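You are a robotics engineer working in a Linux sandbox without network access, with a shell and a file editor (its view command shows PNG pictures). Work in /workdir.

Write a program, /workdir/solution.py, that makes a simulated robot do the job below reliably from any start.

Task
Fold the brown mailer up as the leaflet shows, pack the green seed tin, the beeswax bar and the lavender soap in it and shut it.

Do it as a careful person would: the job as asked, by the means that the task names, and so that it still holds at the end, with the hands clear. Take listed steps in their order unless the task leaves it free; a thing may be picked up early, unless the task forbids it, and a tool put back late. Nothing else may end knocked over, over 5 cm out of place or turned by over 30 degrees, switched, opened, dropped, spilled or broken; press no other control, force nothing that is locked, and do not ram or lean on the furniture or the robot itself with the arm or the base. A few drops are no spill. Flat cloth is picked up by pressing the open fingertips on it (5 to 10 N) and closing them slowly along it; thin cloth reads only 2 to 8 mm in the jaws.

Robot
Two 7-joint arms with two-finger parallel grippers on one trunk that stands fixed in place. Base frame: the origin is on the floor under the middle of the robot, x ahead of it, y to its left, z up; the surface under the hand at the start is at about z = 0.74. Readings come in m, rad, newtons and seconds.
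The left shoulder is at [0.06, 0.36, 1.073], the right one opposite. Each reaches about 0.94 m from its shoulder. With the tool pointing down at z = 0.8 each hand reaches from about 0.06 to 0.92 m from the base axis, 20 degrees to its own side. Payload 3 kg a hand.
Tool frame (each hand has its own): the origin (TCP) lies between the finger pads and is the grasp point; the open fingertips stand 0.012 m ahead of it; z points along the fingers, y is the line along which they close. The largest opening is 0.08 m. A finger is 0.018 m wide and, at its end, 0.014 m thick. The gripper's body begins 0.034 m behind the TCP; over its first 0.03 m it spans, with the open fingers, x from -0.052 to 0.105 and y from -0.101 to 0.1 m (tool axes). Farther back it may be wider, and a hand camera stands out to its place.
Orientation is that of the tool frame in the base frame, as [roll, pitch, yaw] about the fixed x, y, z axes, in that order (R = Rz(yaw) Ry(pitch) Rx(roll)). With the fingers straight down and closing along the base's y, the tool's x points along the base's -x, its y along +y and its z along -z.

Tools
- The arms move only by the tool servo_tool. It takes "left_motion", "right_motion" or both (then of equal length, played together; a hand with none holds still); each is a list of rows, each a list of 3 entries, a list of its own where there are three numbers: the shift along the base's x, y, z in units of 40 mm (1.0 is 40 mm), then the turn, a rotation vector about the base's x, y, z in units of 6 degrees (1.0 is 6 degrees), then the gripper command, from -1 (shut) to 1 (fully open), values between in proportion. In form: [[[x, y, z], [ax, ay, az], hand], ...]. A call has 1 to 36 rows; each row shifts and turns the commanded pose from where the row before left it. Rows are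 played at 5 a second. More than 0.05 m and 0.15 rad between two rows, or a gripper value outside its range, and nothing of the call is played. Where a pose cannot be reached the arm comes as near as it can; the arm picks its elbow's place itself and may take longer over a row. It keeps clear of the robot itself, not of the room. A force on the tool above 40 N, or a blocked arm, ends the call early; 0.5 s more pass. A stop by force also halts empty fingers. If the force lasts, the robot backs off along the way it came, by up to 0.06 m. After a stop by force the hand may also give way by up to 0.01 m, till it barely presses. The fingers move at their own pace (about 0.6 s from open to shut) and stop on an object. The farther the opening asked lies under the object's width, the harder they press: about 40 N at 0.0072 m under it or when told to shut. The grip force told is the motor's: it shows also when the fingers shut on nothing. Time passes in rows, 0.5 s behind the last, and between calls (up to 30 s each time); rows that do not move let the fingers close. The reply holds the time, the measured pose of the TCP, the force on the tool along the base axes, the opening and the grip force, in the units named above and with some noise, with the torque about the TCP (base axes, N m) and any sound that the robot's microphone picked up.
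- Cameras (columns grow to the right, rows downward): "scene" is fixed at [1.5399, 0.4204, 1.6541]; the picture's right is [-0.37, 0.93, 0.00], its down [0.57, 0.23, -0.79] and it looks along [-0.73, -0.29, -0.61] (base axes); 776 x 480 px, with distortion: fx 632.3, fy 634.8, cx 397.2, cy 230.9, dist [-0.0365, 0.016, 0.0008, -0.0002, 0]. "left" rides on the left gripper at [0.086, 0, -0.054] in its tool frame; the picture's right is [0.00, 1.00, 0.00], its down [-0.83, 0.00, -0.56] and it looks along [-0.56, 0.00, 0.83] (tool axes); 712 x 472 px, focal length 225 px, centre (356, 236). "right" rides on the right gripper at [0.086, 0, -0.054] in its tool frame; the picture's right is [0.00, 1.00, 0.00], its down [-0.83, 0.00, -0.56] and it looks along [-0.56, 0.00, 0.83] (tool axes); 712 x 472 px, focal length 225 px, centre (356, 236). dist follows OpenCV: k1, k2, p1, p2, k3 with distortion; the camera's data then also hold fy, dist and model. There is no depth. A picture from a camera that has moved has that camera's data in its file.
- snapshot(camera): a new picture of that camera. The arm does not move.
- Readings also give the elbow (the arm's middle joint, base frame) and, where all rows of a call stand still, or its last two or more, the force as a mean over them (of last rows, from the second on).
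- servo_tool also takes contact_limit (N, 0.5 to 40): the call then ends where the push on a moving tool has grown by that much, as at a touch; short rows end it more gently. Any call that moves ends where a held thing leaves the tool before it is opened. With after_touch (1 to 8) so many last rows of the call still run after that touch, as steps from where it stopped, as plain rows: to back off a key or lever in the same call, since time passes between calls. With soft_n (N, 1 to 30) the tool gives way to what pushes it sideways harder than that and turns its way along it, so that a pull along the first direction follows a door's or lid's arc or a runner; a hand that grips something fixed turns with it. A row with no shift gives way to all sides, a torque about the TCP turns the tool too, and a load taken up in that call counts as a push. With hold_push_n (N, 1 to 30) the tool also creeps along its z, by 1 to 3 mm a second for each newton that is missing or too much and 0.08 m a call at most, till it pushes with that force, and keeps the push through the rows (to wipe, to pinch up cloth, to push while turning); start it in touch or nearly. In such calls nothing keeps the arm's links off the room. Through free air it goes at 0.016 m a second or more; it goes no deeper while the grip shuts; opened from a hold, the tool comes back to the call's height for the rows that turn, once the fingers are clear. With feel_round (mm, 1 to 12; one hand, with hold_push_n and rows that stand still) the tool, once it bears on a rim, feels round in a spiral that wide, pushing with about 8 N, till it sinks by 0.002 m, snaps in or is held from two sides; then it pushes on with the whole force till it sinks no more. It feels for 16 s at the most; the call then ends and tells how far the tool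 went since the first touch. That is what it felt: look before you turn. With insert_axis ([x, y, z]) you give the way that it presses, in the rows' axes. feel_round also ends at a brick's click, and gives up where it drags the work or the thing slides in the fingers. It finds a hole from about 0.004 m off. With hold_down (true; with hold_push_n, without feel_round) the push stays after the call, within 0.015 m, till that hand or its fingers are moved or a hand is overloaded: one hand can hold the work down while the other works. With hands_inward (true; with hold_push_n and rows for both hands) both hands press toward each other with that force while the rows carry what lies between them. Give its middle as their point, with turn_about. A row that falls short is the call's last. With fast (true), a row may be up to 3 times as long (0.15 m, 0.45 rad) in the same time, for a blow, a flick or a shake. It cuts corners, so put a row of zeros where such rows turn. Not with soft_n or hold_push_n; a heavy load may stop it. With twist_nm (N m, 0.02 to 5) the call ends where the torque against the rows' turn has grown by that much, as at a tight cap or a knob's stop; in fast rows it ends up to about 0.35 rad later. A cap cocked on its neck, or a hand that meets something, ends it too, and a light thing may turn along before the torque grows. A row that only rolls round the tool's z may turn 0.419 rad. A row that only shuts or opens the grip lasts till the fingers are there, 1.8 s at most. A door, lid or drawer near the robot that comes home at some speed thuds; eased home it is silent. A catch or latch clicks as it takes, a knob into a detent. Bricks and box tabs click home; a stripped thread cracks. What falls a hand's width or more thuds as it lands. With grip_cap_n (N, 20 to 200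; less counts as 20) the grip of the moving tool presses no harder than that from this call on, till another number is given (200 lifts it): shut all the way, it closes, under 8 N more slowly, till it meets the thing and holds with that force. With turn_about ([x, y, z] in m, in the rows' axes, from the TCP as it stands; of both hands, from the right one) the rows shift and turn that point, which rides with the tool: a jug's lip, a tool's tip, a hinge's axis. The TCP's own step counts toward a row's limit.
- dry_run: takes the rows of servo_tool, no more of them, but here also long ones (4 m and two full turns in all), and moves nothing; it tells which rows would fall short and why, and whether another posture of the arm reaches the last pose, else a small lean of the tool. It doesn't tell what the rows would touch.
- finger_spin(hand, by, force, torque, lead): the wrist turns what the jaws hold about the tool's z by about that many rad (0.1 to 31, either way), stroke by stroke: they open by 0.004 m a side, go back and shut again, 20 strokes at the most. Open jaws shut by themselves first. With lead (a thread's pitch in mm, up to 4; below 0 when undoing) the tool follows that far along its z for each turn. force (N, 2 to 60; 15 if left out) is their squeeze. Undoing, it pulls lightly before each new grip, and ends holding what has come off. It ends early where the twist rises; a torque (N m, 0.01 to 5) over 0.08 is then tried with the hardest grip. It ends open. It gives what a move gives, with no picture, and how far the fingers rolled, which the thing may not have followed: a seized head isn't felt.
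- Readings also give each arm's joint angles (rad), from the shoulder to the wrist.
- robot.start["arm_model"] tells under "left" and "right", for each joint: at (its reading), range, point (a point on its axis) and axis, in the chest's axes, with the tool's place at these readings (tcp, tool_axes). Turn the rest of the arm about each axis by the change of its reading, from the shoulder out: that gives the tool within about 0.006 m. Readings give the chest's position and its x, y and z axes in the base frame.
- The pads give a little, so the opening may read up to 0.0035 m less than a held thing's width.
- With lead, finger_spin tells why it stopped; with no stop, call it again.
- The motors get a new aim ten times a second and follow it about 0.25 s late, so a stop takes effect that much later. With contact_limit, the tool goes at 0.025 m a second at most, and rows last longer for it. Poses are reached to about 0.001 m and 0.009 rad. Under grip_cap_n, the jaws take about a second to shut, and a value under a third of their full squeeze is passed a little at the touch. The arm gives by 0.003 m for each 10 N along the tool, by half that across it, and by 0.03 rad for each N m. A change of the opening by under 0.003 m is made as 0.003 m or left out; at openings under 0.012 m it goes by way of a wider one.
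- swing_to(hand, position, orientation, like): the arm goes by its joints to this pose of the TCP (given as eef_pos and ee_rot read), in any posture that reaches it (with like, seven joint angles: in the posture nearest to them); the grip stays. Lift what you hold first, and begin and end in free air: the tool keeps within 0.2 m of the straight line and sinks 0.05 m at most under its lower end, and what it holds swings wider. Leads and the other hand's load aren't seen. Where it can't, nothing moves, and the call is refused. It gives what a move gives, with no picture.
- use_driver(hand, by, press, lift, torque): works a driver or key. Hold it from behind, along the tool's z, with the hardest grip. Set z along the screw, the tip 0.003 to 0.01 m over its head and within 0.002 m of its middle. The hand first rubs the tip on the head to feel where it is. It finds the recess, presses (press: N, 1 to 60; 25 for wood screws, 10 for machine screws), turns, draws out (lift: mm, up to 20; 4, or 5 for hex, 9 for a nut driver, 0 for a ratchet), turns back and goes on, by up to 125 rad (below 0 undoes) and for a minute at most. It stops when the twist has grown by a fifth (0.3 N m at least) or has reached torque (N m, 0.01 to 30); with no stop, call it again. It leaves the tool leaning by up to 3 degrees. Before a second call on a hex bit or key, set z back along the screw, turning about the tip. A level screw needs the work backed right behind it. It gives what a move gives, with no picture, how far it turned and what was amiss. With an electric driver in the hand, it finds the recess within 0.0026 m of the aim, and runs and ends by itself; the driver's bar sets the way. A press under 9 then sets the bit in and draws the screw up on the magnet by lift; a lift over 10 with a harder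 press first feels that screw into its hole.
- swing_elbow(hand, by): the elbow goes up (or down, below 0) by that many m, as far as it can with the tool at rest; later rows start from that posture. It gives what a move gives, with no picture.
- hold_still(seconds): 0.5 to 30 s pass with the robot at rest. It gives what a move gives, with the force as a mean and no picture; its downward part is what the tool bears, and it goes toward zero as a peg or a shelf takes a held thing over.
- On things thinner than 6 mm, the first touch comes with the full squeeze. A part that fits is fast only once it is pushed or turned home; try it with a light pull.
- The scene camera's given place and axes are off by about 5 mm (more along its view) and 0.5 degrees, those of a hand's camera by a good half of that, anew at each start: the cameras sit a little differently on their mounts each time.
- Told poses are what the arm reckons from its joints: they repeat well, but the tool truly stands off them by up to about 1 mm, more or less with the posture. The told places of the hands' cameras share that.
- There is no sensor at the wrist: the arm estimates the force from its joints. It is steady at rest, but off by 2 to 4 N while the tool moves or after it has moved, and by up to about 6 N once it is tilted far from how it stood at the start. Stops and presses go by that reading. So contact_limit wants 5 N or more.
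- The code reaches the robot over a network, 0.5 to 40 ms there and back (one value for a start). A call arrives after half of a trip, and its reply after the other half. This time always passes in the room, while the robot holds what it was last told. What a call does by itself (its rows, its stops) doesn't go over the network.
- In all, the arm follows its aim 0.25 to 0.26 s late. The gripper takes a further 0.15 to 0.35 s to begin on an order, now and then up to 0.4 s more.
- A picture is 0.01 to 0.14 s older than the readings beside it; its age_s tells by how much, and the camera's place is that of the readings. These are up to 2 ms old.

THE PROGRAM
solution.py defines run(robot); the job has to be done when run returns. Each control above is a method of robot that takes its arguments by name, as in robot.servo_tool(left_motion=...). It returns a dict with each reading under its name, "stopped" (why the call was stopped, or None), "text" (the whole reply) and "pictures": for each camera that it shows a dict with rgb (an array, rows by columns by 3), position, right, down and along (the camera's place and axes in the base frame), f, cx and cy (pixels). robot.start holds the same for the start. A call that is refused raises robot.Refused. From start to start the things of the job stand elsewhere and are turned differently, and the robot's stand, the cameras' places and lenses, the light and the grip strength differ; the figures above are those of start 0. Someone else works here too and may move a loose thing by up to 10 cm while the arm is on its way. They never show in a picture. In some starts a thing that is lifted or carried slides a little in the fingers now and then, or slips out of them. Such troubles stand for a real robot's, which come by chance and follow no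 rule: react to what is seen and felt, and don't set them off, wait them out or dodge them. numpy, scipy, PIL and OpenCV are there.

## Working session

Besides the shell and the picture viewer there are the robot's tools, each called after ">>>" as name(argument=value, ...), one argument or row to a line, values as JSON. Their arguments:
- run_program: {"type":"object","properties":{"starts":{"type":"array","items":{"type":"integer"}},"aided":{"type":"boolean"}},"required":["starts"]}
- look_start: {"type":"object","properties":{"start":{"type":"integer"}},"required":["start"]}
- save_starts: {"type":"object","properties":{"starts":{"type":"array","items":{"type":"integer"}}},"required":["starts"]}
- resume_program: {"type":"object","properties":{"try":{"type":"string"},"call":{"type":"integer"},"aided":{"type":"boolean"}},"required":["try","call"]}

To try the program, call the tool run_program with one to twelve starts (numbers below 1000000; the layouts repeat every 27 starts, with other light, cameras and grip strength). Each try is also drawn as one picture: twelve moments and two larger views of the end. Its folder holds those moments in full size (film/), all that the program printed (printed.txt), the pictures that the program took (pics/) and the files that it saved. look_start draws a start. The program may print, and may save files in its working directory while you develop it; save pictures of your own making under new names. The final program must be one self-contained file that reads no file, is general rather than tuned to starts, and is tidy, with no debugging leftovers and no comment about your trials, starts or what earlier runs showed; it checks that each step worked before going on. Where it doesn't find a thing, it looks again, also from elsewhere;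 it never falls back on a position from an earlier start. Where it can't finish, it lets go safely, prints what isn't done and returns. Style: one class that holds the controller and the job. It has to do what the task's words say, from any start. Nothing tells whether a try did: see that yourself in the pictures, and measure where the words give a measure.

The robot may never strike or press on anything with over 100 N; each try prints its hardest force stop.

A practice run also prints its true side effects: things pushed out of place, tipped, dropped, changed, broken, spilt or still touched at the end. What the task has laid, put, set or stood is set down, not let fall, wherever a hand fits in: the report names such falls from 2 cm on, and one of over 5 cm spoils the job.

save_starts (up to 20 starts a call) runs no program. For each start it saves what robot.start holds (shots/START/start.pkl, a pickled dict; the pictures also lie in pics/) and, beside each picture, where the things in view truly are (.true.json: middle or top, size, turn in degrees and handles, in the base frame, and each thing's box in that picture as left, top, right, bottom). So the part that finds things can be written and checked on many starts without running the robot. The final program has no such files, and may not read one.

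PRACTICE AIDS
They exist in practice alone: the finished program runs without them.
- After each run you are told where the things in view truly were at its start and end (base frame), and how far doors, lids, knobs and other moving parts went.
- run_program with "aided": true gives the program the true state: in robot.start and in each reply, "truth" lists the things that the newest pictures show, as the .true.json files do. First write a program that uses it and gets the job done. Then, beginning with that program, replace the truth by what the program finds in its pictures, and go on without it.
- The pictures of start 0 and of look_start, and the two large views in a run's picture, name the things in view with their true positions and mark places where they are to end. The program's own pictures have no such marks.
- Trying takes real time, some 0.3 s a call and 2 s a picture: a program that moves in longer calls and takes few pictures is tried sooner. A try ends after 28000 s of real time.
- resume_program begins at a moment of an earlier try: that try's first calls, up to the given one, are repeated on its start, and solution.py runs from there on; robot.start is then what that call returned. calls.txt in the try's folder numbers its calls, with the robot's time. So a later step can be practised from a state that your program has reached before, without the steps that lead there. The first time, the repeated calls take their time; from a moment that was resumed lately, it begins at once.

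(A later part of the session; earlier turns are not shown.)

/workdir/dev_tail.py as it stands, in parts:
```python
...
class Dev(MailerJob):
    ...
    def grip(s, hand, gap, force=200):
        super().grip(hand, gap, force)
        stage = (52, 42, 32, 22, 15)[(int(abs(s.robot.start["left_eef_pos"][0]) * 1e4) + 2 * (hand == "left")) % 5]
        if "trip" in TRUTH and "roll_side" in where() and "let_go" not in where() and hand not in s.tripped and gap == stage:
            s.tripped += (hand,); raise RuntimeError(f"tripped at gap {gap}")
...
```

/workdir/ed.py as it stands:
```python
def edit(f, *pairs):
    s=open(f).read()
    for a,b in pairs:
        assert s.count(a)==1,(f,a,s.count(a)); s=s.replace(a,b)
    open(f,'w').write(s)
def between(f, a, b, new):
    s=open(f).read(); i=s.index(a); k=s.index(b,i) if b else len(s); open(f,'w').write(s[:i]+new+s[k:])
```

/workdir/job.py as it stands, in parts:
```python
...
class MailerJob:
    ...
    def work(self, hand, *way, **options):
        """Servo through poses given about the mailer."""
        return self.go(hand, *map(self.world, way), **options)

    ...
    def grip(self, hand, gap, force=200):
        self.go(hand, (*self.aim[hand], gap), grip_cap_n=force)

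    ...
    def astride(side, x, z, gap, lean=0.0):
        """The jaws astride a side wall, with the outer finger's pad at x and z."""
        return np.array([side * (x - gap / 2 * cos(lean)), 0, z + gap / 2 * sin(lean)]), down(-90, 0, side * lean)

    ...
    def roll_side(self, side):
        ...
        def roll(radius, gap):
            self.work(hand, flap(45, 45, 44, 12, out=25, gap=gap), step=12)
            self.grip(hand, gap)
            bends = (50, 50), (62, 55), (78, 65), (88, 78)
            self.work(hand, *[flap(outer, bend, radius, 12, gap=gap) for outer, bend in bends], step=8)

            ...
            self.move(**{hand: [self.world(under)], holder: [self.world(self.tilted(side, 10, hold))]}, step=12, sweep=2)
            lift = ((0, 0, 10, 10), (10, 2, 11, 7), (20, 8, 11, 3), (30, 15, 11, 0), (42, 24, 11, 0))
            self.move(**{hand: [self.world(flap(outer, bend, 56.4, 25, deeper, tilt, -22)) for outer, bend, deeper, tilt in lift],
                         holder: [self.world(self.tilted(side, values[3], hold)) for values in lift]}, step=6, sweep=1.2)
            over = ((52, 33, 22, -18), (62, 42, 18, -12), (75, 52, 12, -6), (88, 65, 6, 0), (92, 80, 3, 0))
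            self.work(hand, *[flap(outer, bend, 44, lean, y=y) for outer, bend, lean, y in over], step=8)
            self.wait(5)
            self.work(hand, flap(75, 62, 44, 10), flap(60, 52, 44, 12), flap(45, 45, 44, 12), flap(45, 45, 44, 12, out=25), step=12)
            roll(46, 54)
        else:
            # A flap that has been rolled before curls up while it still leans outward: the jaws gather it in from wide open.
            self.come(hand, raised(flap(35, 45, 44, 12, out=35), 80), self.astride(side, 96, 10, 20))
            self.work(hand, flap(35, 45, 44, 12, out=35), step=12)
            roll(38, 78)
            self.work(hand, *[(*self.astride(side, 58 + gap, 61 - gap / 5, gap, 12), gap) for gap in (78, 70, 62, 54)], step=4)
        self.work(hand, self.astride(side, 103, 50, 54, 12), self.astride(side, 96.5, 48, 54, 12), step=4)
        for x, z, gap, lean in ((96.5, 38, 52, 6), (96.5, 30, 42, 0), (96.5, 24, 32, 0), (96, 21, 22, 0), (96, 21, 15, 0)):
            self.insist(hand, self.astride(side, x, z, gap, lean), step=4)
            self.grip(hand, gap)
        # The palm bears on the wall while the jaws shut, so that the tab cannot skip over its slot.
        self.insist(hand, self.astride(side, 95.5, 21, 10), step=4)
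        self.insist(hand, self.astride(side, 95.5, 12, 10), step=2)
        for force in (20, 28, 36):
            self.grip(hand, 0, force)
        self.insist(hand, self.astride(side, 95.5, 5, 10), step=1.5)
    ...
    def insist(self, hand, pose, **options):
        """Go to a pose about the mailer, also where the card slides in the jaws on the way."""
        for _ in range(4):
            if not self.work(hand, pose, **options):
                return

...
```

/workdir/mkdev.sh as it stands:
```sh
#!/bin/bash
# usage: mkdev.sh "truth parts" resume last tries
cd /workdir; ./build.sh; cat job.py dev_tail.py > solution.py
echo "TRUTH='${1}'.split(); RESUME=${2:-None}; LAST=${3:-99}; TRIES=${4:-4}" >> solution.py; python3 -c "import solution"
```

```bash
cd /workdir; diff bak/src_078/f_fold.py bak/src_085/f_fold.py; cat lk.sh; ./lk.sh 085; ./lk.sh 084
```

```text
474a475
>         # The palm bears on the wall while the jaws shut, so that the tab cannot skip over its slot.
476,477c477,480
<         self.grip(hand, 0, 20)
<         self.insist(hand, self.astride(side, 95.5, 9, 10), step=1.5)
---
>         self.insist(hand, self.astride(side, 95.5, 12, 10), step=2)
>         for force in (20, 28, 36):
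>             self.grip(hand, 0, force)
>         self.insist(hand, self.astride(side, 95.5, 5, 10), step=1.5)
602a606
>         called = {1: "right", -1: "left"}
611c615
<             yield "folding the ears in", partial(self.fold_ears, side), within(84, 125, *ears), ("back", *ears)
---
>             yield f"folding the {called[side]} ears in", partial(self.fold_ears, side), within(84, 125, *ears), ("back", *ears)
614c618,619
<             yield "locking a side wall", partial(self.roll_side, side), partial(self.locked.issuperset, flap), ("back", *flap)
---
>             locked = partial(self.locked.issuperset, flap)
>             yield f"locking the {called[side]} wall", partial(self.roll_side, side), locked, ("back", *flap)
616c621,622
<             yield "folding a wing", partial(self.fold_wing, side), within(86, 115, ("wing", side)), ("lid", ("wing", side))
---
>             wing = "wing", side
>             yield f"folding the {called[side]} wing", partial(self.fold_wing, side), within(86, 115, wing), ("lid", wing)
#!/bin/bash
for d in /workdir/runs/$1*; do echo "## $(basename $d)"; grep "\[o[0-9]\|== [oF].* locking\|TROUBLE" $d/log.txt | python3 -c "
import sys,re
out=[]
for l in sys.stdin:
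    m=re.search(r'(\w+):\d+\S* ([lr]) \[(.*?)\] e\[.*?\] F\[(.*?)\] g([\d.]+).*\[o\S+ t(\S+) i\S+ x(\S+) z(\S+)\]',l)
    if not m:
        if 'locking' in l or 'roll_side' in l: print(' '.join(out)); out=[]; print('   ',l.strip()[:150])
        continue
    if float(m[7])>72 and 'let_go' not in l and 'take_hold' not in l: out.append(f\"[{m[1][0]} z{float(m[3].split()[2]):.0f} F{float(m[4].split()[2]):.0f} g{float(m[5]):.1f} {float(m[7]):.1f}/{float(m[8]):.1f}{' CLICK' if 'click' in l else ''}{' STOP' if 'STOP' in l else ''}]\")
"; done
## 085_start0
[i z21 F1 g22.0 74.0/5.8] [g z21 F1 g16.0 77.3/5.7] [i z21 F1 g16.0 77.3/5.7] [i z17 F11 g16.4 77.3/5.7] [g z17 F13 g12.6 81.8/5.6] [g z17 F12 g12.0 82.5/5.6] [g z17 F11 g9.2 86.8/5.2] [i z17 F28 g9.2 86.9/5.1] [g z17 F1 g24.2 85.6/4.7] [r z85 F-0 g24.2 85.7/4.3 CLICK] [r z99 F1 g0.0 85.7/2.8]
    == ok locking the left wall tries 1 real 234s

    TROUBLE RuntimeError('stopped in row 1 (left hand): the force on the tool passed its limit at 59 N (the readings are from after the stop); the command

    TROUBLE RuntimeError('stopped in row 4 (right hand): the force on the tool passed its limit at 40 N (the readings are from after the stop); the comman

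    TROUBLE RuntimeError('stopped in row 4 (right hand): the force on the tool passed its limit at 42 N (the readings are from after the stop); the comman

    == FAILED locking the right wall tries 4 real 252s
## 085_start116
[g z22 F-1 g16.6 75.7/5.7] [i z21 F0 g16.6 75.7/5.7] [i z18 F13 g16.3 76.8/5.7] [g z17 F8 g9.5 86.9/4.5] [g z17 F10 g9.5 86.9/4.4] [g z17 F8 g9.3 86.9/4.4] [i z16 F24 g9.3 86.9/4.4] [g z16 F-2 g24.3 85.6/4.4] [r z86 F-2 g24.3 85.6/4.2 CLICK] [r z100 F-3 g0.0 85.7/2.8]
    == ok locking the left wall tries 1 real 215s
[g z22 F-2 g15.3 81.9/5.6 STOP] [i z22 F-0 g15.4 82.0/5.6] [i z16 F8 g15.4 82.0/5.6] [g z16 F7 g10.9 84.3/5.5] [g z16 F7 g10.5 84.7/5.5] [g z16 F8 g9.2 86.9/5.1] [i z16 F20 g9.2 86.9/5.1] [g z16 F-1 g24.1 85.6/4.7] [r z85 F-2 g24.1 85.7/4.4] [r z100 F-2 g0.0 85.7/3.3]
    == ok locking the right wall tries 1 real 142s
## 085_start62
[g z22 F2 g17.2 75.0/5.8] [i z21 F1 g17.0 75.4/5.7] [i z19 F15 g17.0 76.0/5.7] [g z16 F10 g9.3 86.9/4.2 CLICK] [g z16 F11 g9.3 86.9/4.2] [g z16 F10 g9.3 86.9/4.2] [i z16 F26 g9.3 87.0/4.2] [g z16 F1 g24.3 85.7/4.2] [r z85 F-1 g24.3 85.7/4.2] [r z100 F-2 g0.0 85.7/2.7]
    == ok locking the left wall tries 1 real 224s
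[i z22 F1 g22.6 72.3/5.8] [g z22 F0 g15.9 76.6/5.7] [i z22 F1 g15.9 76.7/5.7] [i z19 F10 g16.4 76.6/5.7] [g z18 F10 g9.3 86.8/4.8] [g z18 F10 g9.3 86.8/4.8] [g z18 F9 g9.3 86.8/4.8] [i z17 F21 g9.3 86.9/4.7] [g z17 F-0 g24.4 85.6/4.5] [r z86 F-1 g24.4 85.6/4.1 CLICK] [r z100 F-0 g0.0 85.7/3.1]
    == ok locking the right wall tries 1 real 137s
## 085_start66
[g z21 F1 g15.4 85.6/4.7 STOP] [i z22 F1 g15.4 85.6/4.7] [i z15 F7 g15.4 85.6/4.1 CLICK] [g z15 F8 g9.3 86.9/3.8] [g z15 F9 g9.3 86.9/3.7] [g z15 F4 g9.3 86.9/3.7] [i z15 F24 g9.3 86.9/3.6] [g z15 F-0 g24.3 85.6/3.7] [r z86 F-1 g24.3 85.6/3.7] [r z101 F-1 g0.0 85.7/3.0]
    == ok locking the left wall tries 1 real 214s
[g z22 F4 g16.0 75.9/5.7] [i z22 F5 g16.0 76.2/5.7] [i z20 F15 g16.3 76.5/5.7] [g z20 F13 g9.9 85.6/5.6] [g z19 F16 g9.3 86.9/5.1] [g z19 F13 g9.3 86.9/5.1] [i z19 F27 g9.3 86.9/5.0] [g z19 F1 g24.3 85.6/4.6] [r z86 F0 g24.3 85.6/4.4] [r z100 F-1 g0.0 85.7/3.2]
    == ok locking the right wall tries 1 real 155s
## 084_start116
[g z22 F0 g20.3 73.7/6.9 STOP] [i z21 F-2 g22.5 74.3/5.7] [g z21 F-1 g14.5 79.2/5.7 STOP] [i z21 F-1 g14.5 79.2/5.7] [i z16 F8 g14.9 79.2/5.7] [g z16 F9 g13.3 81.1/5.7] [i z16 F25 g13.2 81.3/5.6] [g z16 F-1 g24.3 85.7/4.8] [r z86 F-2 g24.3 85.8/4.2 CLICK] [r z100 F-2 g0.0 85.7/3.0]
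    == ok locking the left wall tries 1 real 249s
[g z23 F-1 g15.4 81.4/5.7 STOP] [i z23 F0 g15.6 81.5/5.6] [i z16 F9 g15.4 81.4/5.6] [g z16 F8 g11.2 83.7/5.5] [i z16 F21 g11.2 83.9/5.5] [g z16 F-2 g24.4 85.6/4.7] [r z86 F-0 g24.4 85.7/4.3 CLICK] [r z101 F-1 g0.0 85.7/3.2]
    == ok locking the right wall tries 1 real 171s
## 084_start62
[g z22 F3 g16.5 75.2/5.8 STOP] [i z21 F0 g22.4 73.8/5.8] [g z21 F-1 g9.2 86.9/5.6 STOP] [i z21 F0 g15.5 82.1/5.6] [i z16 F12 g15.5 82.1/5.6] [g z16 F11 g10.3 85.2/5.5] [i z16 F27 g10.1 85.4/5.5] [g z16 F1 g24.3 85.7/4.4] [r z86 F-1 g24.3 85.7/4.2 CLICK] [r z100 F-1 g0.0 85.6/3.0]
    == ok locking the left wall tries 1 real 289s
[i z22 F-1 g22.4 72.8/5.8] [g z22 F-1 g16.5 76.0/5.8] [i z22 F-0 g15.9 76.8/5.7] [i z19 F9 g16.3 76.9/5.7] [g z17 F11 g9.3 86.9/4.7] [i z17 F22 g9.3 86.9/4.2 CLICK] [g z17 F-0 g24.4 85.7/4.2] [r z86 F0 g24.4 85.6/4.2] [r z100 F-2 g0.0 85.7/3.3]
    == ok locking the right wall tries 1 real 178s
```

```bash
cd /workdir
cat > /tmp/e2.py <<'EOF'
from ed import edit
edit("src/f_fold.py",
('''            roll(46, 54)
        else:
            # A flap that has been rolled before curls up while it still leans outward: the jaws gather it in from wide open.
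''','''            roll(46, 54)
            self.work(hand, self.astride(side, 103, 50, 54, 12), step=4)
        else:
            # A flap that has been rolled before leans outward and curls: the outer finger stands it up, the inner one stays over it.
'''),
('''            self.work(hand, *[(*self.astride(side, 58 + gap, 61 - gap / 5, gap, 12), gap) for gap in (78, 70, 62, 54)], step=4)
        self.work(hand, self.astride(side, 103, 50, 54, 12), self.astride(side, 96.5, 48, 54, 12), step=4)
''','''            gather = (138, 36, 78), (129, 36, 78), (120, 40, 70), (108, 44, 62), (97, 48, 54)
            self.work(hand, *[(*self.astride(side, x, z, gap, 30), gap) for x, z, gap in gather], step=4, sweep=3)
        self.work(hand, self.astride(side, 96.5, 48, 54, 12), step=4, sweep=3)
'''),
('''        self.insist(hand, self.astride(side, 95.5, 12, 10), step=2)
        for force in (20, 28, 36):
            self.grip(hand, 0, force)
        self.insist(hand, self.astride(side, 95.5, 5, 10), step=1.5)
        self.grip(hand, 24)
''','''        for z in (12, 7):
            self.insist(hand, self.astride(side, 95.5, z, 10), step=2)
            for force in (20, 28, 36):
                self.grip(hand, 0, force)
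            self.insist(hand, self.astride(side, 95.5, 5, 10), step=1.5)
            self.grip(hand, 24)
            if self.clicks > clicks:
                break
'''))
edit("dev_tail.py",
('''(52, 42, 32, 22, 15)[(int(abs(s.robot.start["left_eef_pos"][0]) * 1e4) + 2 * (hand == "left")) % 5]''',
 '''(15, 42, 22, 15, 32)[(int(abs(s.robot.start["left_eef_pos"][0]) * 1e4) + 2 * (hand == "left")) % 5]'''))
EOF
PYTHONPATH=.:$PYTHONPATH python3 /tmp/e2.py; ./mkdev.sh "trip" None 9 4; awk 'length>132 {print FILENAME": "FNR": "length}' job.py; grep -n -A62 "def roll_side" job.py
```

```text
job.py: 1657: 133
1623:    def roll_side(self, side):
1624-        """Stand a side flap up, roll it over the ears and press its tab into the slot in the floor."""
1625-        hand = "right" if side > 0 else "left"
1626-        holder, clicks = OTHER[hand], self.clicks
1627-        self.settle(self.roll_poses(side), FLAPS, -90)
1628-        self.take_hold(holder, partial(self.front_hold, holder), partner=self.roll_poses(side)[hand])
1629-        if self.angle("back") < 82:
1630-            self.right_back_wall(hand)
1631-
1632-        def flap(*values, **named):
1633-            return self.on_flap(side, *values, **named)
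1634-
1635-        def roll(radius, gap):
1636-            self.work(hand, flap(45, 45, 44, 12, out=25, gap=gap), step=12)
1637-            self.grip(hand, gap)
1638-            bends = (50, 50), (62, 55), (78, 65), (88, 78)
1639-            self.work(hand, *[flap(outer, bend, radius, 12, gap=gap) for outer, bend in bends], step=8)
1640-
1641-        under = flap(0, 0, 56.4, 25, 10, 10, -22, out=15)
1642-        if self.angle(("outer", side)) < 25:
1643-            self.come(hand, raised(under, 70), under, flap(60, 40, 44, 18), self.astride(side, 96, 10, 20))
1644-            self.look()
1645-            hold = self.local(self.aim[holder][0]), turn(z=-self.yaw) @ self.aim[holder][1]
1646-            self.move(**{hand: [self.world(under)], holder: [self.world(self.tilted(side, 10, hold))]}, step=12, sweep=2)
1647-            lift = ((0, 0, 10, 10), (10, 2, 11, 7), (20, 8, 11, 3), (30, 15, 11, 0), (42, 24, 11, 0))
1648-            self.move(**{hand: [self.world(flap(outer, bend, 56.4, 25, deeper, tilt, -22)) for outer, bend, deeper, tilt in lift],
1649-                         holder: [self.world(self.tilted(side, values[3], hold)) for values in lift]}, step=6, sweep=1.2)
1650-            over = ((52, 33, 22, -18), (62, 42, 18, -12), (75, 52, 12, -6), (88, 65, 6, 0), (92, 80, 3, 0))
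1651-            self.work(hand, *[flap(outer, bend, 44, lean, y=y) for outer, bend, lean, y in over], step=8)
1652-            self.wait(5)
1653-            self.work(hand, flap(75, 62, 44, 10), flap(60, 52, 44, 12), flap(45, 45, 44, 12), flap(45, 45, 44, 12, out=25), step=12)
1654-            roll(46, 54)
1655-            self.work(hand, self.astride(side, 103, 50, 54, 12), step=4)
1656-        else:
1657-            # A flap that has been rolled before leans outward and curls: the outer finger stands it up, the inner one stays over it.
1658-            self.come(hand, raised(flap(35, 45, 44, 12, out=35), 80), self.astride(side, 96, 10, 20))
1659-            self.work(hand, flap(35, 45, 44, 12, out=35), step=12)
1660-            roll(38, 78)
1661-            gather = (138, 36, 78), (129, 36, 78), (120, 40, 70), (108, 44, 62), (97, 48, 54)
1662-            self.work(hand, *[(*self.astride(side, x, z, gap, 30), gap) for x, z, gap in gather], step=4, sweep=3)
1663-        self.work(hand, self.astride(side, 96.5, 48, 54, 12), step=4, sweep=3)
1664-        for x, z, gap, lean in ((96.5, 38, 52, 6), (96.5, 30, 42, 0), (96.5, 24, 32, 0), (96, 21, 22, 0), (96, 21, 15, 0)):
1665-            self.insist(hand, self.astride(side, x, z, gap, lean), step=4)
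1666-            self.grip(hand, gap)
1667-        # The palm bears on the wall while the jaws shut, so that the tab cannot skip over its slot.
1668-        self.insist(hand, self.astride(side, 95.5, 21, 10), step=4)
1669-        for z in (12, 7):
1670-            self.insist(hand, self.astride(side, 95.5, z, 10), step=2)
1671-            for force in (20, 28, 36):
1672-                self.grip(hand, 0, force)
1673-            self.insist(hand, self.astride(side, 95.5, 5, 10), step=1.5)
1674-            self.grip(hand, 24)
1675-            if self.clicks > clicks:
1676-                break
1677-        upright = down(-90)
1678-        self.work(hand, (np.array([side * 90, 0, 30]), upright), (np.array([side * 88, 0, 85]), upright), step=10)
1679-        self.grip(hand, 0)
1680-        square = {(part, side): 90 for part in ("outer", "top", "inner", "front ear", "back ear")}
1681-        self.expect({**square, "front": 89, "back": 89})
1682-        self.let_go(holder)
1683-        self.work(hand, (np.array([side * 88, 0, 68]), upright), step=10)
1684-        for z in (53, 49.5, 46.5):
1685-            self.work(hand, (np.array([side * 88, 0, z]), upright), step=1.5)
```

```bash
cd /workdir; sed -i 's/# A flap that has been rolled before leans outward and curls: the outer finger stands it up, the inner one stays over it./# A flap that was rolled before leans outward and curls: the outer finger stands it up, the inner one stays over it./' src/f_fold.py; ./mkdev.sh "trip" None 9 4; awk 'length>132 {print FILENAME": "FNR": "length}' job.py
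```

```text
(no output)
```

>>> run_program(
  starts=[116,0,66,40],
  aided=true,
)

```text
start 116: the program ran to its end; ended at 876 s after 525 calls; force stops 1, the hardest at 40 N; side effects: none; picture: runs/087_start116/film.png
truly, at the start (base frame, m): brown mailer middle [0.523, 0.143, 0.741], turned -135.0 degrees; green seed tin middle [0.846, 0.244, 0.748], turned 173.0 degrees; brown mailer inside top [0.526, 0.14, 0.743], turned -135.0 degrees; beeswax bar middle [0.805, 0.146, 0.748], turned -177.0 degrees; lavender soap middle [0.285, 0.121, 0.749], turned 9.0 degrees; brown mailer right back ear middle [0.499, 0.008, 0.741], turned to 0.0 degrees (shut 90.0, open 0.0); brown mailer right lid wing middle [0.562, -0.043, 0.741], turned to 0.0 degrees (shut 90.0, open 0.0); brown mailer right wall top middle [0.413, 0.034, 0.741], turned to -0.0 degrees (shut 90.0, open 0.0); brown mailer right inner wall middle [0.391, 0.012, 0.741], turned to -0.0 degrees (shut 90.0, open 0.0); brown mailer right outer wall middle [0.436, 0.057, 0.741], turned to -0.0 degrees (shut 90.0, open 0.0); brown mailer back wall middle [0.58, 0.086, 0.741], turned to -0.0 degrees (shut 90.0, open 0.0); mailer leaflet middle [0.65, -0.26, 0.873], turned 178.0 degrees; brown mailer lid middle [0.635, 0.03, 0.741], turned to -0.0 degrees (shut 90.0, open 0.0); brown mailer right front ear middle [0.388, 0.12, 0.741], turned to -0.0 degrees (shut 90.0, open 0.0); brown mailer tuck flap middle [0.688, -0.024, 0.741], turned to -0.0 degrees (shut 90.0, open 0.0); brown mailer left front ear middle [0.547, 0.278, 0.741], turned to -0.0 degrees (shut 90.0, open 0.0)
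truly, at the end (base frame, m): brown mailer middle [0.617, 0.199, 0.741], turned -97.0 degrees; green seed tin middle [0.34, -0.047, 0.748], turned 142.0 degrees; brown mailer inside top [0.621, 0.199, 0.743], turned -97.0 degrees; beeswax bar middle [0.291, 0.03, 0.748], turned -179.0 degrees; lavender soap middle [0.285, 0.121, 0.749], turned 9.0 degrees; brown mailer right lid wing middle [0.675, 0.088, 0.846], turned to -1.3 degrees (shut 90.0, open 0.0); brown mailer right wall top middle [0.606, 0.11, 0.8], turned to 90.3 degrees (shut 90.0, open 0.0); brown mailer left lid wing middle [0.7, 0.293, 0.846], turned to 0.3 degrees (shut 90.0, open 0.0); brown mailer left wall top middle [0.629, 0.289, 0.799], turned to 90.5 degrees (shut 90.0, open 0.0); brown mailer tuck flap middle [0.714, 0.187, 0.916], turned to -1.2 degrees (shut 90.0, open 0.0); brown mailer right outer wall middle [0.606, 0.106, 0.771], turned to 89.5 degrees (shut 90.0, open 0.0); brown mailer right inner wall middle [0.607, 0.113, 0.771], turned to 89.0 degrees (shut 90.0, open 0.0); brown mailer left outer wall middle [0.629, 0.292, 0.771], turned to 89.5 degrees (shut 90.0, open 0.0); brown mailer left inner wall middle [0.628, 0.285, 0.771], turned to 88.8 degrees (shut 90.0, open 0.0); brown mailer lid middle [0.687, 0.191, 0.846], turned to -20.5 degrees (shut 90.0, open 0.0); brown mailer front wall middle [0.566, 0.206, 0.77], turned to 89.6 degrees (shut 90.0, open 0.0)
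truly, parts that move: brown mailer right back ear turns from 90 (shut) to 0 (open) degrees: 0 at the start, -46.5 to 164.3 on the way, 90 at the end; brown mailer right lid wing turns from 90 (shut) to 0 (open) degrees: 0 at the start, -1.5 to 0.2 on the way, -1.3 at the end; brown mailer right wall top turns from 90 (shut) to 0 (open) degrees: -0 at the start, -0 to 98.9 on the way, 90.3 at the end; brown mailer right inner wall turns from 90 (shut) to 0 (open) degrees: -0 at the start, -0 to 107 on the way, 89 at the end; brown mailer right outer wall turns from 90 (shut) to 0 (open) degrees: -0 at the start, -0 to 90.6 on the way, 89.5 at the end; brown mailer back wall turns from 90 (shut) to 0 (open) degrees: -0 at the start, -0 to 152.9 on the way, 89.3 at the end; brown mailer lid turns from 90 (shut) to 0 (open) degrees: -0 at the start, -46.5 to 1 on the way, -20.5 at the end; brown mailer right front ear turns from 90 (shut) to 0 (open) degrees: -0 at the start, -19.8 to 163 on the way, 90 at the end
making room: the beeswax bar slipped out of the jaws
locking the left wall: tripped at gap 42
locking the right wall: tripped at gap 32
Not done: folding the right wing, folding the left wing, folding the tuck flap, packing the green seed tin, packing the beeswax bar, packing the lavender soap, shutting the lid

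start 0: the program ran to its end; ended at 543 s after 347 calls; force stops 2, the hardest at 43 N; side effects: swap box front is still touched; picture: runs/087_start0/film.png
truly, at the start (base frame, m): brown mailer middle [0.638, -0.013, 0.741], turned 174.0 degrees; green seed tin middle [0.896, -0.129, 0.748], turned -173.0 degrees; brown mailer inside top [0.637, -0.017, 0.743], turned 174.0 degrees; beeswax bar middle [0.81, -0.166, 0.748], turned -101.0 degrees; lavender soap middle [0.43, 0.097, 0.749], turned -162.0 degrees; mailer leaflet middle [0.482, -0.362, 0.873], turned 177.0 degrees; brown mailer right front ear middle [0.533, 0.077, 0.741], turned to -0.0 degrees (shut 90.0, open 0.0); brown mailer right wall top middle [0.483, 0.002, 0.741], turned to -0.0 degrees (shut 90.0, open 0.0); brown mailer right outer wall middle [0.516, -0.001, 0.741], turned to -0.0 degrees (shut 90.0, open 0.0); brown mailer right inner wall middle [0.452, 0.006, 0.741], turned to -0.0 degrees (shut 90.0, open 0.0); brown mailer front wall middle [0.645, 0.067, 0.741], turned to 0.0 degrees (shut 90.0, open 0.0); brown mailer right lid wing middle [0.519, -0.162, 0.741], turned to 0.0 degrees (shut 90.0, open 0.0); brown mailer tuck flap middle [0.615, -0.246, 0.741], turned to -0.0 degrees (shut 90.0, open 0.0); brown mailer lid middle [0.622, -0.171, 0.741], turned to -0.0 degrees (shut 90.0, open 0.0); brown mailer right back ear middle [0.518, -0.08, 0.741], turned to 0.0 degrees (shut 90.0, open 0.0); brown mailer back wall middle [0.63, -0.093, 0.741], turned to -0.0 degrees (shut 90.0, open 0.0)
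truly, at the end (base frame, m): brown mailer middle [0.573, -0.032, 0.742], turned 4.0 degrees; green seed tin middle [0.293, -0.058, 0.748], turned -173.0 degrees; brown mailer inside top [0.573, -0.028, 0.744], turned 4.0 degrees; beeswax bar middle [0.336, -0.14, 0.748], turned -101.0 degrees; lavender soap middle [0.295, 0.11, 0.749], turned -162.0 degrees; brown mailer right front ear middle [0.689, -0.077, 0.769], turned to -1.3 degrees (shut 90.0, open 0.0); brown mailer front wall middle [0.577, -0.086, 0.771], turned to 86.1 degrees (shut 90.0, open 0.0); brown mailer right outer wall middle [0.695, -0.023, 0.742], turned to 0.6 degrees (shut 90.0, open 0.0); brown mailer right wall top middle [0.728, -0.021, 0.742], turned to -0.1 degrees (shut 90.0, open 0.0); brown mailer right back ear middle [0.68, 0.046, 0.762], turned to 0.3 degrees (shut 90.0, open 0.0); brown mailer back wall middle [0.568, 0.039, 0.763], turned to 47.1 degrees (shut 90.0, open 0.0); brown mailer right inner wall middle [0.759, -0.018, 0.742], turned to 0.0 degrees (shut 90.0, open 0.0); brown mailer left front ear middle [0.465, -0.094, 0.771], turned to -1.3 degrees (shut 90.0, open 0.0); brown mailer right lid wing middle [0.667, 0.1, 0.821], turned to 0.5 degrees (shut 90.0, open 0.0); brown mailer lid middle [0.564, 0.092, 0.821], turned to 0.3 degrees (shut 90.0, open 0.0); brown mailer left outer wall middle [0.451, -0.042, 0.743], turned to 0.1 degrees (shut 90.0, open 0.0)
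truly, parts that move: brown mailer right front ear turns from 90 (shut) to 0 (open) degrees: -0 at the start, -1.6 to 0.4 on the way, -1.3 at the end; brown mailer right wall top turns from 90 (shut) to 0 (open) degrees: -0 at the start, -0.1 to -0 on the way, -0.1 at the end; brown mailer right outer wall turns from 90 (shut) to 0 (open) degrees: -0 at the start, -0 to 0.9 on the way, 0.6 at the end; brown mailer right inner wall turns from 90 (shut) to 0 (open) degrees: -0 at the start, -0 to 0.1 on the way, 0 at the end; brown mailer front wall turns from 90 (shut) to 0 (open) degrees: 0 at the start, 0 to 135.2 on the way, 86.1 at the end; brown mailer right lid wing turns from 90 (shut) to 0 (open) degrees: 0 at the start, 0 to 0.5 on the way, 0.5 at the end; brown mailer tuck flap turns from 90 (shut) to 0 (open) degrees: -0 at the start, -0 to -0 on the way, 0 at the end; brown mailer lid turns from 90 (shut) to 0 (open) degrees: -0 at the start, -0 to 1 on the way, 0.3 at the end
laying the blank out: stopped in row 3 (left hand): the force on the tool passed its limit at 43 N (the readings are from after the stop); the commanded pose is now the measured one
creasing the back wall: stopped in row 7 (right hand): the force on the tool passed its limit at 40 N (the readings are from after the stop); the commanded pose is now the measured one
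creasing the back wall: the card clings to the right hand
creasing the back wall: the card clings to the right hand
creasing the back wall: the card clings to the right hand
creasing the back wall: the card clings to the right hand
Not done: creasing the back wall, standing both walls up, folding the right ears in, folding the left ears in, locking the left wall, locking the right wall, folding the right wing, folding the left wing, folding the tuck flap, packing the green seed tin, packing the beeswax bar, packing the lavender soap, shutting the lid

start 66: the program ran to its end; ended at 622 s after 357 calls; force stops 1, the hardest at 71 N; side effects: none; picture: runs/087_start66/film.png
truly, at the start (base frame, m): brown mailer middle [0.65, 0.282, 0.741], turned -72.0 degrees; green seed tin middle [0.644, 0.582, 0.748], turned 119.0 degrees; brown mailer inside top [0.654, 0.283, 0.743], turned -72.0 degrees; beeswax bar middle [0.755, 0.548, 0.748], turned 91.0 degrees; lavender soap middle [0.618, -0.024, 0.749], turned 4.0 degrees; brown mailer left inner wall middle [0.592, 0.459, 0.741], turned to -0.0 degrees (shut 90.0, open 0.0); brown mailer left front ear middle [0.54, 0.364, 0.741], turned to -0.0 degrees (shut 90.0, open 0.0); brown mailer left wall top middle [0.602, 0.429, 0.741], turned to -0.0 degrees (shut 90.0, open 0.0); brown mailer left outer wall middle [0.612, 0.398, 0.741], turned to -0.0 degrees (shut 90.0, open 0.0); brass wing nut middle [0.628, 0.685, 0.764], turned -90.0 degrees; oak stave middle [0.612, 0.767, 0.8], turned -180.0 degrees; brown mailer left back ear middle [0.69, 0.413, 0.741], turned to 0.0 degrees (shut 90.0, open 0.0); brown mailer right front ear middle [0.61, 0.15, 0.741], turned to -0.0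 degrees (shut 90.0, open 0.0); brass wing nut middle [0.68, 0.685, 0.764], turned -90.0 degrees; brown mailer front wall middle [0.574, 0.257, 0.741], turned to 0.0 degrees (shut 90.0, open 0.0); black spacer tube middle [0.735, 0.685, 0.802], turned -90.0 degrees
truly, at the end (base frame, m): brown mailer middle [0.626, 0.164, 0.788], turned -82.0 degrees; green seed tin middle [0.644, 0.582, 0.748], turned 119.0 degrees; brown mailer inside top [0.629, 0.165, 0.785], turned -82.0 degrees; beeswax bar middle [0.755, 0.548, 0.748], turned 91.0 degrees; lavender soap middle [0.784, -0.129, 0.749], turned 4.0 degrees; brown mailer left front ear middle [0.627, 0.256, 0.828], turned to 89.5 degrees (shut 90.0, open 0.0); brown mailer right front ear middle [0.651, 0.08, 0.829], turned to 97.3 degrees (shut 90.0, open 0.0); brown mailer right inner wall middle [0.653, -0.02, 0.79], turned to 0.3 degrees (shut 90.0, open 0.0); brown mailer right wall top middle [0.648, 0.011, 0.789], turned to 0.5 degrees (shut 90.0, open 0.0); brown mailer left outer wall middle [0.64, 0.261, 0.8], turned to 89.8 degrees (shut 90.0, open 0.0); brown mailer right outer wall middle [0.643, 0.043, 0.789], turned to 1.0 degrees (shut 90.0, open 0.0); brown mailer left wall top middle [0.667, 0.261, 0.812], turned to 69.8 degrees (shut 90.0, open 0.0); brown mailer front wall middle [0.63, 0.165, 0.849], turned to 86.8 degrees (shut 90.0, open 0.0); brown mailer right back ear middle [0.679, 0.085, 0.771], turned to 99.3 degrees (shut 90.0, open 0.0); brown mailer left lid wing middle [0.738, 0.284, 0.752], turned to -0.0 degrees (shut 90.0, open 0.0); brown mailer back wall middle [0.675, 0.171, 0.749], turned to 81.3 degrees (shut 90.0, open 0.0)
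truly, parts that move: brown mailer left inner wall turns from 90 (shut) to 0 (open) degrees: -0 at the start, -0.7 to 108.8 on the way, 108 at the end; brown mailer left front ear turns from 90 (shut) to 0 (open) degrees: -0 at the start, -19.6 to 165.4 on the way, 89.5 at the end; brown mailer left wall top turns from 90 (shut) to 0 (open) degrees: -0 at the start, -1.2 to 93.4 on the way, 69.8 at the end; brown mailer left outer wall turns from 90 (shut) to 0 (open) degrees: -0 at the start, -0.1 to 90.7 on the way, 89.8 at the end; brown mailer left back ear turns from 90 (shut) to 0 (open) degrees: 0 at the start, -30.7 to 161.7 on the way, 89.6 at the end; brown mailer right front ear turns from 90 (shut) to 0 (open) degrees: -0 at the start, -19.6 to 163.6 on the way, 97.3 at the end; brown mailer front wall turns from 90 (shut) to 0 (open) degrees: 0 at the start, 0 to 145.1 on the way, 86.8 at the end; brown mailer right inner wall turns from 90 (shut) to 0 (open) degrees: -0 at the start, -0 to 0.3 on the way, 0.3 at the end
locking the left wall: tripped at gap 15
locking the left wall: stopped in row 3 (left hand): the force on the tool passed its limit at 71 N (the readings are from after the stop); the commanded pose is now the measured one
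locking the left wall: the mailer is not to be made out
locking the left wall: the mailer is not to be made out
locking the left wall: the mailer is not to be made out
Not done: locking the left wall, locking the right wall, folding the right wing, folding the left wing, folding the tuck flap, packing the green seed tin, packing the beeswax bar, packing the lavender soap, shutting the lid

start 40: the program ran to its end; ended at 877 s after 527 calls; force stops 1, the hardest at 40 N; side effects: none; picture: runs/087_start40/film.png
truly, at the start (base frame, m): brown mailer middle [0.588, 0.027, 0.741], turned -146.0 degrees; green seed tin middle [0.818, 0.054, 0.748], turned -135.0 degrees; brown mailer inside top [0.59, 0.023, 0.743], turned -146.0 degrees; beeswax bar middle [0.87, -0.088, 0.748], turned -5.0 degrees; lavender soap middle [0.343, 0.036, 0.749], turned -20.0 degrees; mailer leaflet middle [0.641, -0.344, 0.873], turned -175.0 degrees; brown mailer right lid wing middle [0.591, -0.164, 0.741], turned to 0.0 degrees (shut 90.0, open 0.0); brown mailer right back ear middle [0.539, -0.102, 0.741], turned to 0.0 degrees (shut 90.0, open 0.0); brown mailer left front ear middle [0.638, 0.155, 0.741], turned to -0.0 degrees (shut 90.0, open 0.0); brown mailer right inner wall middle [0.433, -0.077, 0.741], turned to -0.0 degrees (shut 90.0, open 0.0); brown mailer lid middle [0.677, -0.106, 0.741], turned to -0.0 degrees (shut 90.0, open 0.0); brown mailer right wall top middle [0.459, -0.059, 0.741], turned to -0.0 degrees (shut 90.0, open 0.0); brown mailer tuck flap middle [0.719, -0.169, 0.741], turned to -0.0 degrees (shut 90.0, open 0.0); brown mailer right outer wall middle [0.486, -0.042, 0.741], turned to -0.0 degrees (shut 90.0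, open 0.0); brown mailer left inner wall middle [0.743, 0.13, 0.741], turned to -0.0 degrees (shut 90.0, open 0.0); brown mailer left wall top middle [0.717, 0.113, 0.741], turned to -0.0 degrees (shut 90.0, open 0.0)
truly, at the end (base frame, m): brown mailer middle [0.604, 0.09, 0.741], turned -91.0 degrees; green seed tin middle [0.368, -0.134, 0.748], turned -146.0 degrees; brown mailer inside top [0.608, 0.09, 0.743], turned -91.0 degrees; beeswax bar middle [0.312, -0.063, 0.748], turned -5.0 degrees; lavender soap middle [0.283, 0.054, 0.749], turned -20.0 degrees; brown mailer right lid wing middle [0.674, -0.015, 0.845], turned to -1.0 degrees (shut 90.0, open 0.0); brown mailer left lid wing middle [0.679, 0.191, 0.846], turned to 0.3 degrees (shut 90.0, open 0.0); brown mailer right wall top middle [0.602, 0.0, 0.8], turned to 90.1 degrees (shut 90.0, open 0.0); brown mailer left wall top middle [0.606, 0.18, 0.799], turned to 91.0 degrees (shut 90.0, open 0.0); brown mailer tuck flap middle [0.706, 0.088, 0.914], turned to -0.6 degrees (shut 90.0, open 0.0); brown mailer right outer wall middle [0.602, -0.003, 0.771], turned to 89.5 degrees (shut 90.0, open 0.0); brown mailer left outer wall middle [0.606, 0.184, 0.771], turned to 89.5 degrees (shut 90.0, open 0.0); brown mailer right inner wall middle [0.602, 0.004, 0.771], turned to 89.2 degrees (shut 90.0, open 0.0); brown mailer left inner wall middle [0.606, 0.176, 0.771], turned to 88.3 degrees (shut 90.0, open 0.0); brown mailer lid middle [0.676, 0.088, 0.845], turned to -22.8 degrees (shut 90.0, open 0.0); mailer leaflet middle [0.641, -0.344, 0.873], turned -175.0 degrees
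truly, parts that move: brown mailer right lid wing turns from 90 (shut) to 0 (open) degrees: 0 at the start, -1.1 to 0.1 on the way, -1 at the end; brown mailer right back ear turns from 90 (shut) to 0 (open) degrees: 0 at the start, -41.5 to 162.9 on the way, 90 at the end; brown mailer left front ear turns from 90 (shut) to 0 (open) degrees: -0 at the start, -25.2 to 162.5 on the way, 89.4 at the end; brown mailer right inner wall turns from 90 (shut) to 0 (open) degrees: -0 at the start, -0 to 118.9 on the way, 89.2 at the end; brown mailer lid turns from 90 (shut) to 0 (open) degrees: -0 at the start, -50.2 to 1 on the way, -22.8 at the end; brown mailer right wall top turns from 90 (shut) to 0 (open) degrees: -0 at the start, -0 to 98.9 on the way, 90.1 at the end; brown mailer tuck flap turns from 90 (shut) to 0 (open) degrees: -0 at the start, -0.7 to -0 on the way, -0.6 at the end; brown mailer right outer wall turns from 90 (shut) to 0 (open) degrees: -0 at the start, -0 to 90.6 on the way, 89.5 at the end
locking the left wall: tripped at gap 32
locking the right wall: tripped at gap 22
Not done: folding the right wing, folding the left wing, folding the tuck flap, packing the green seed tin, packing the beeswax bar, packing the lavender soap, shutting the lid
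```

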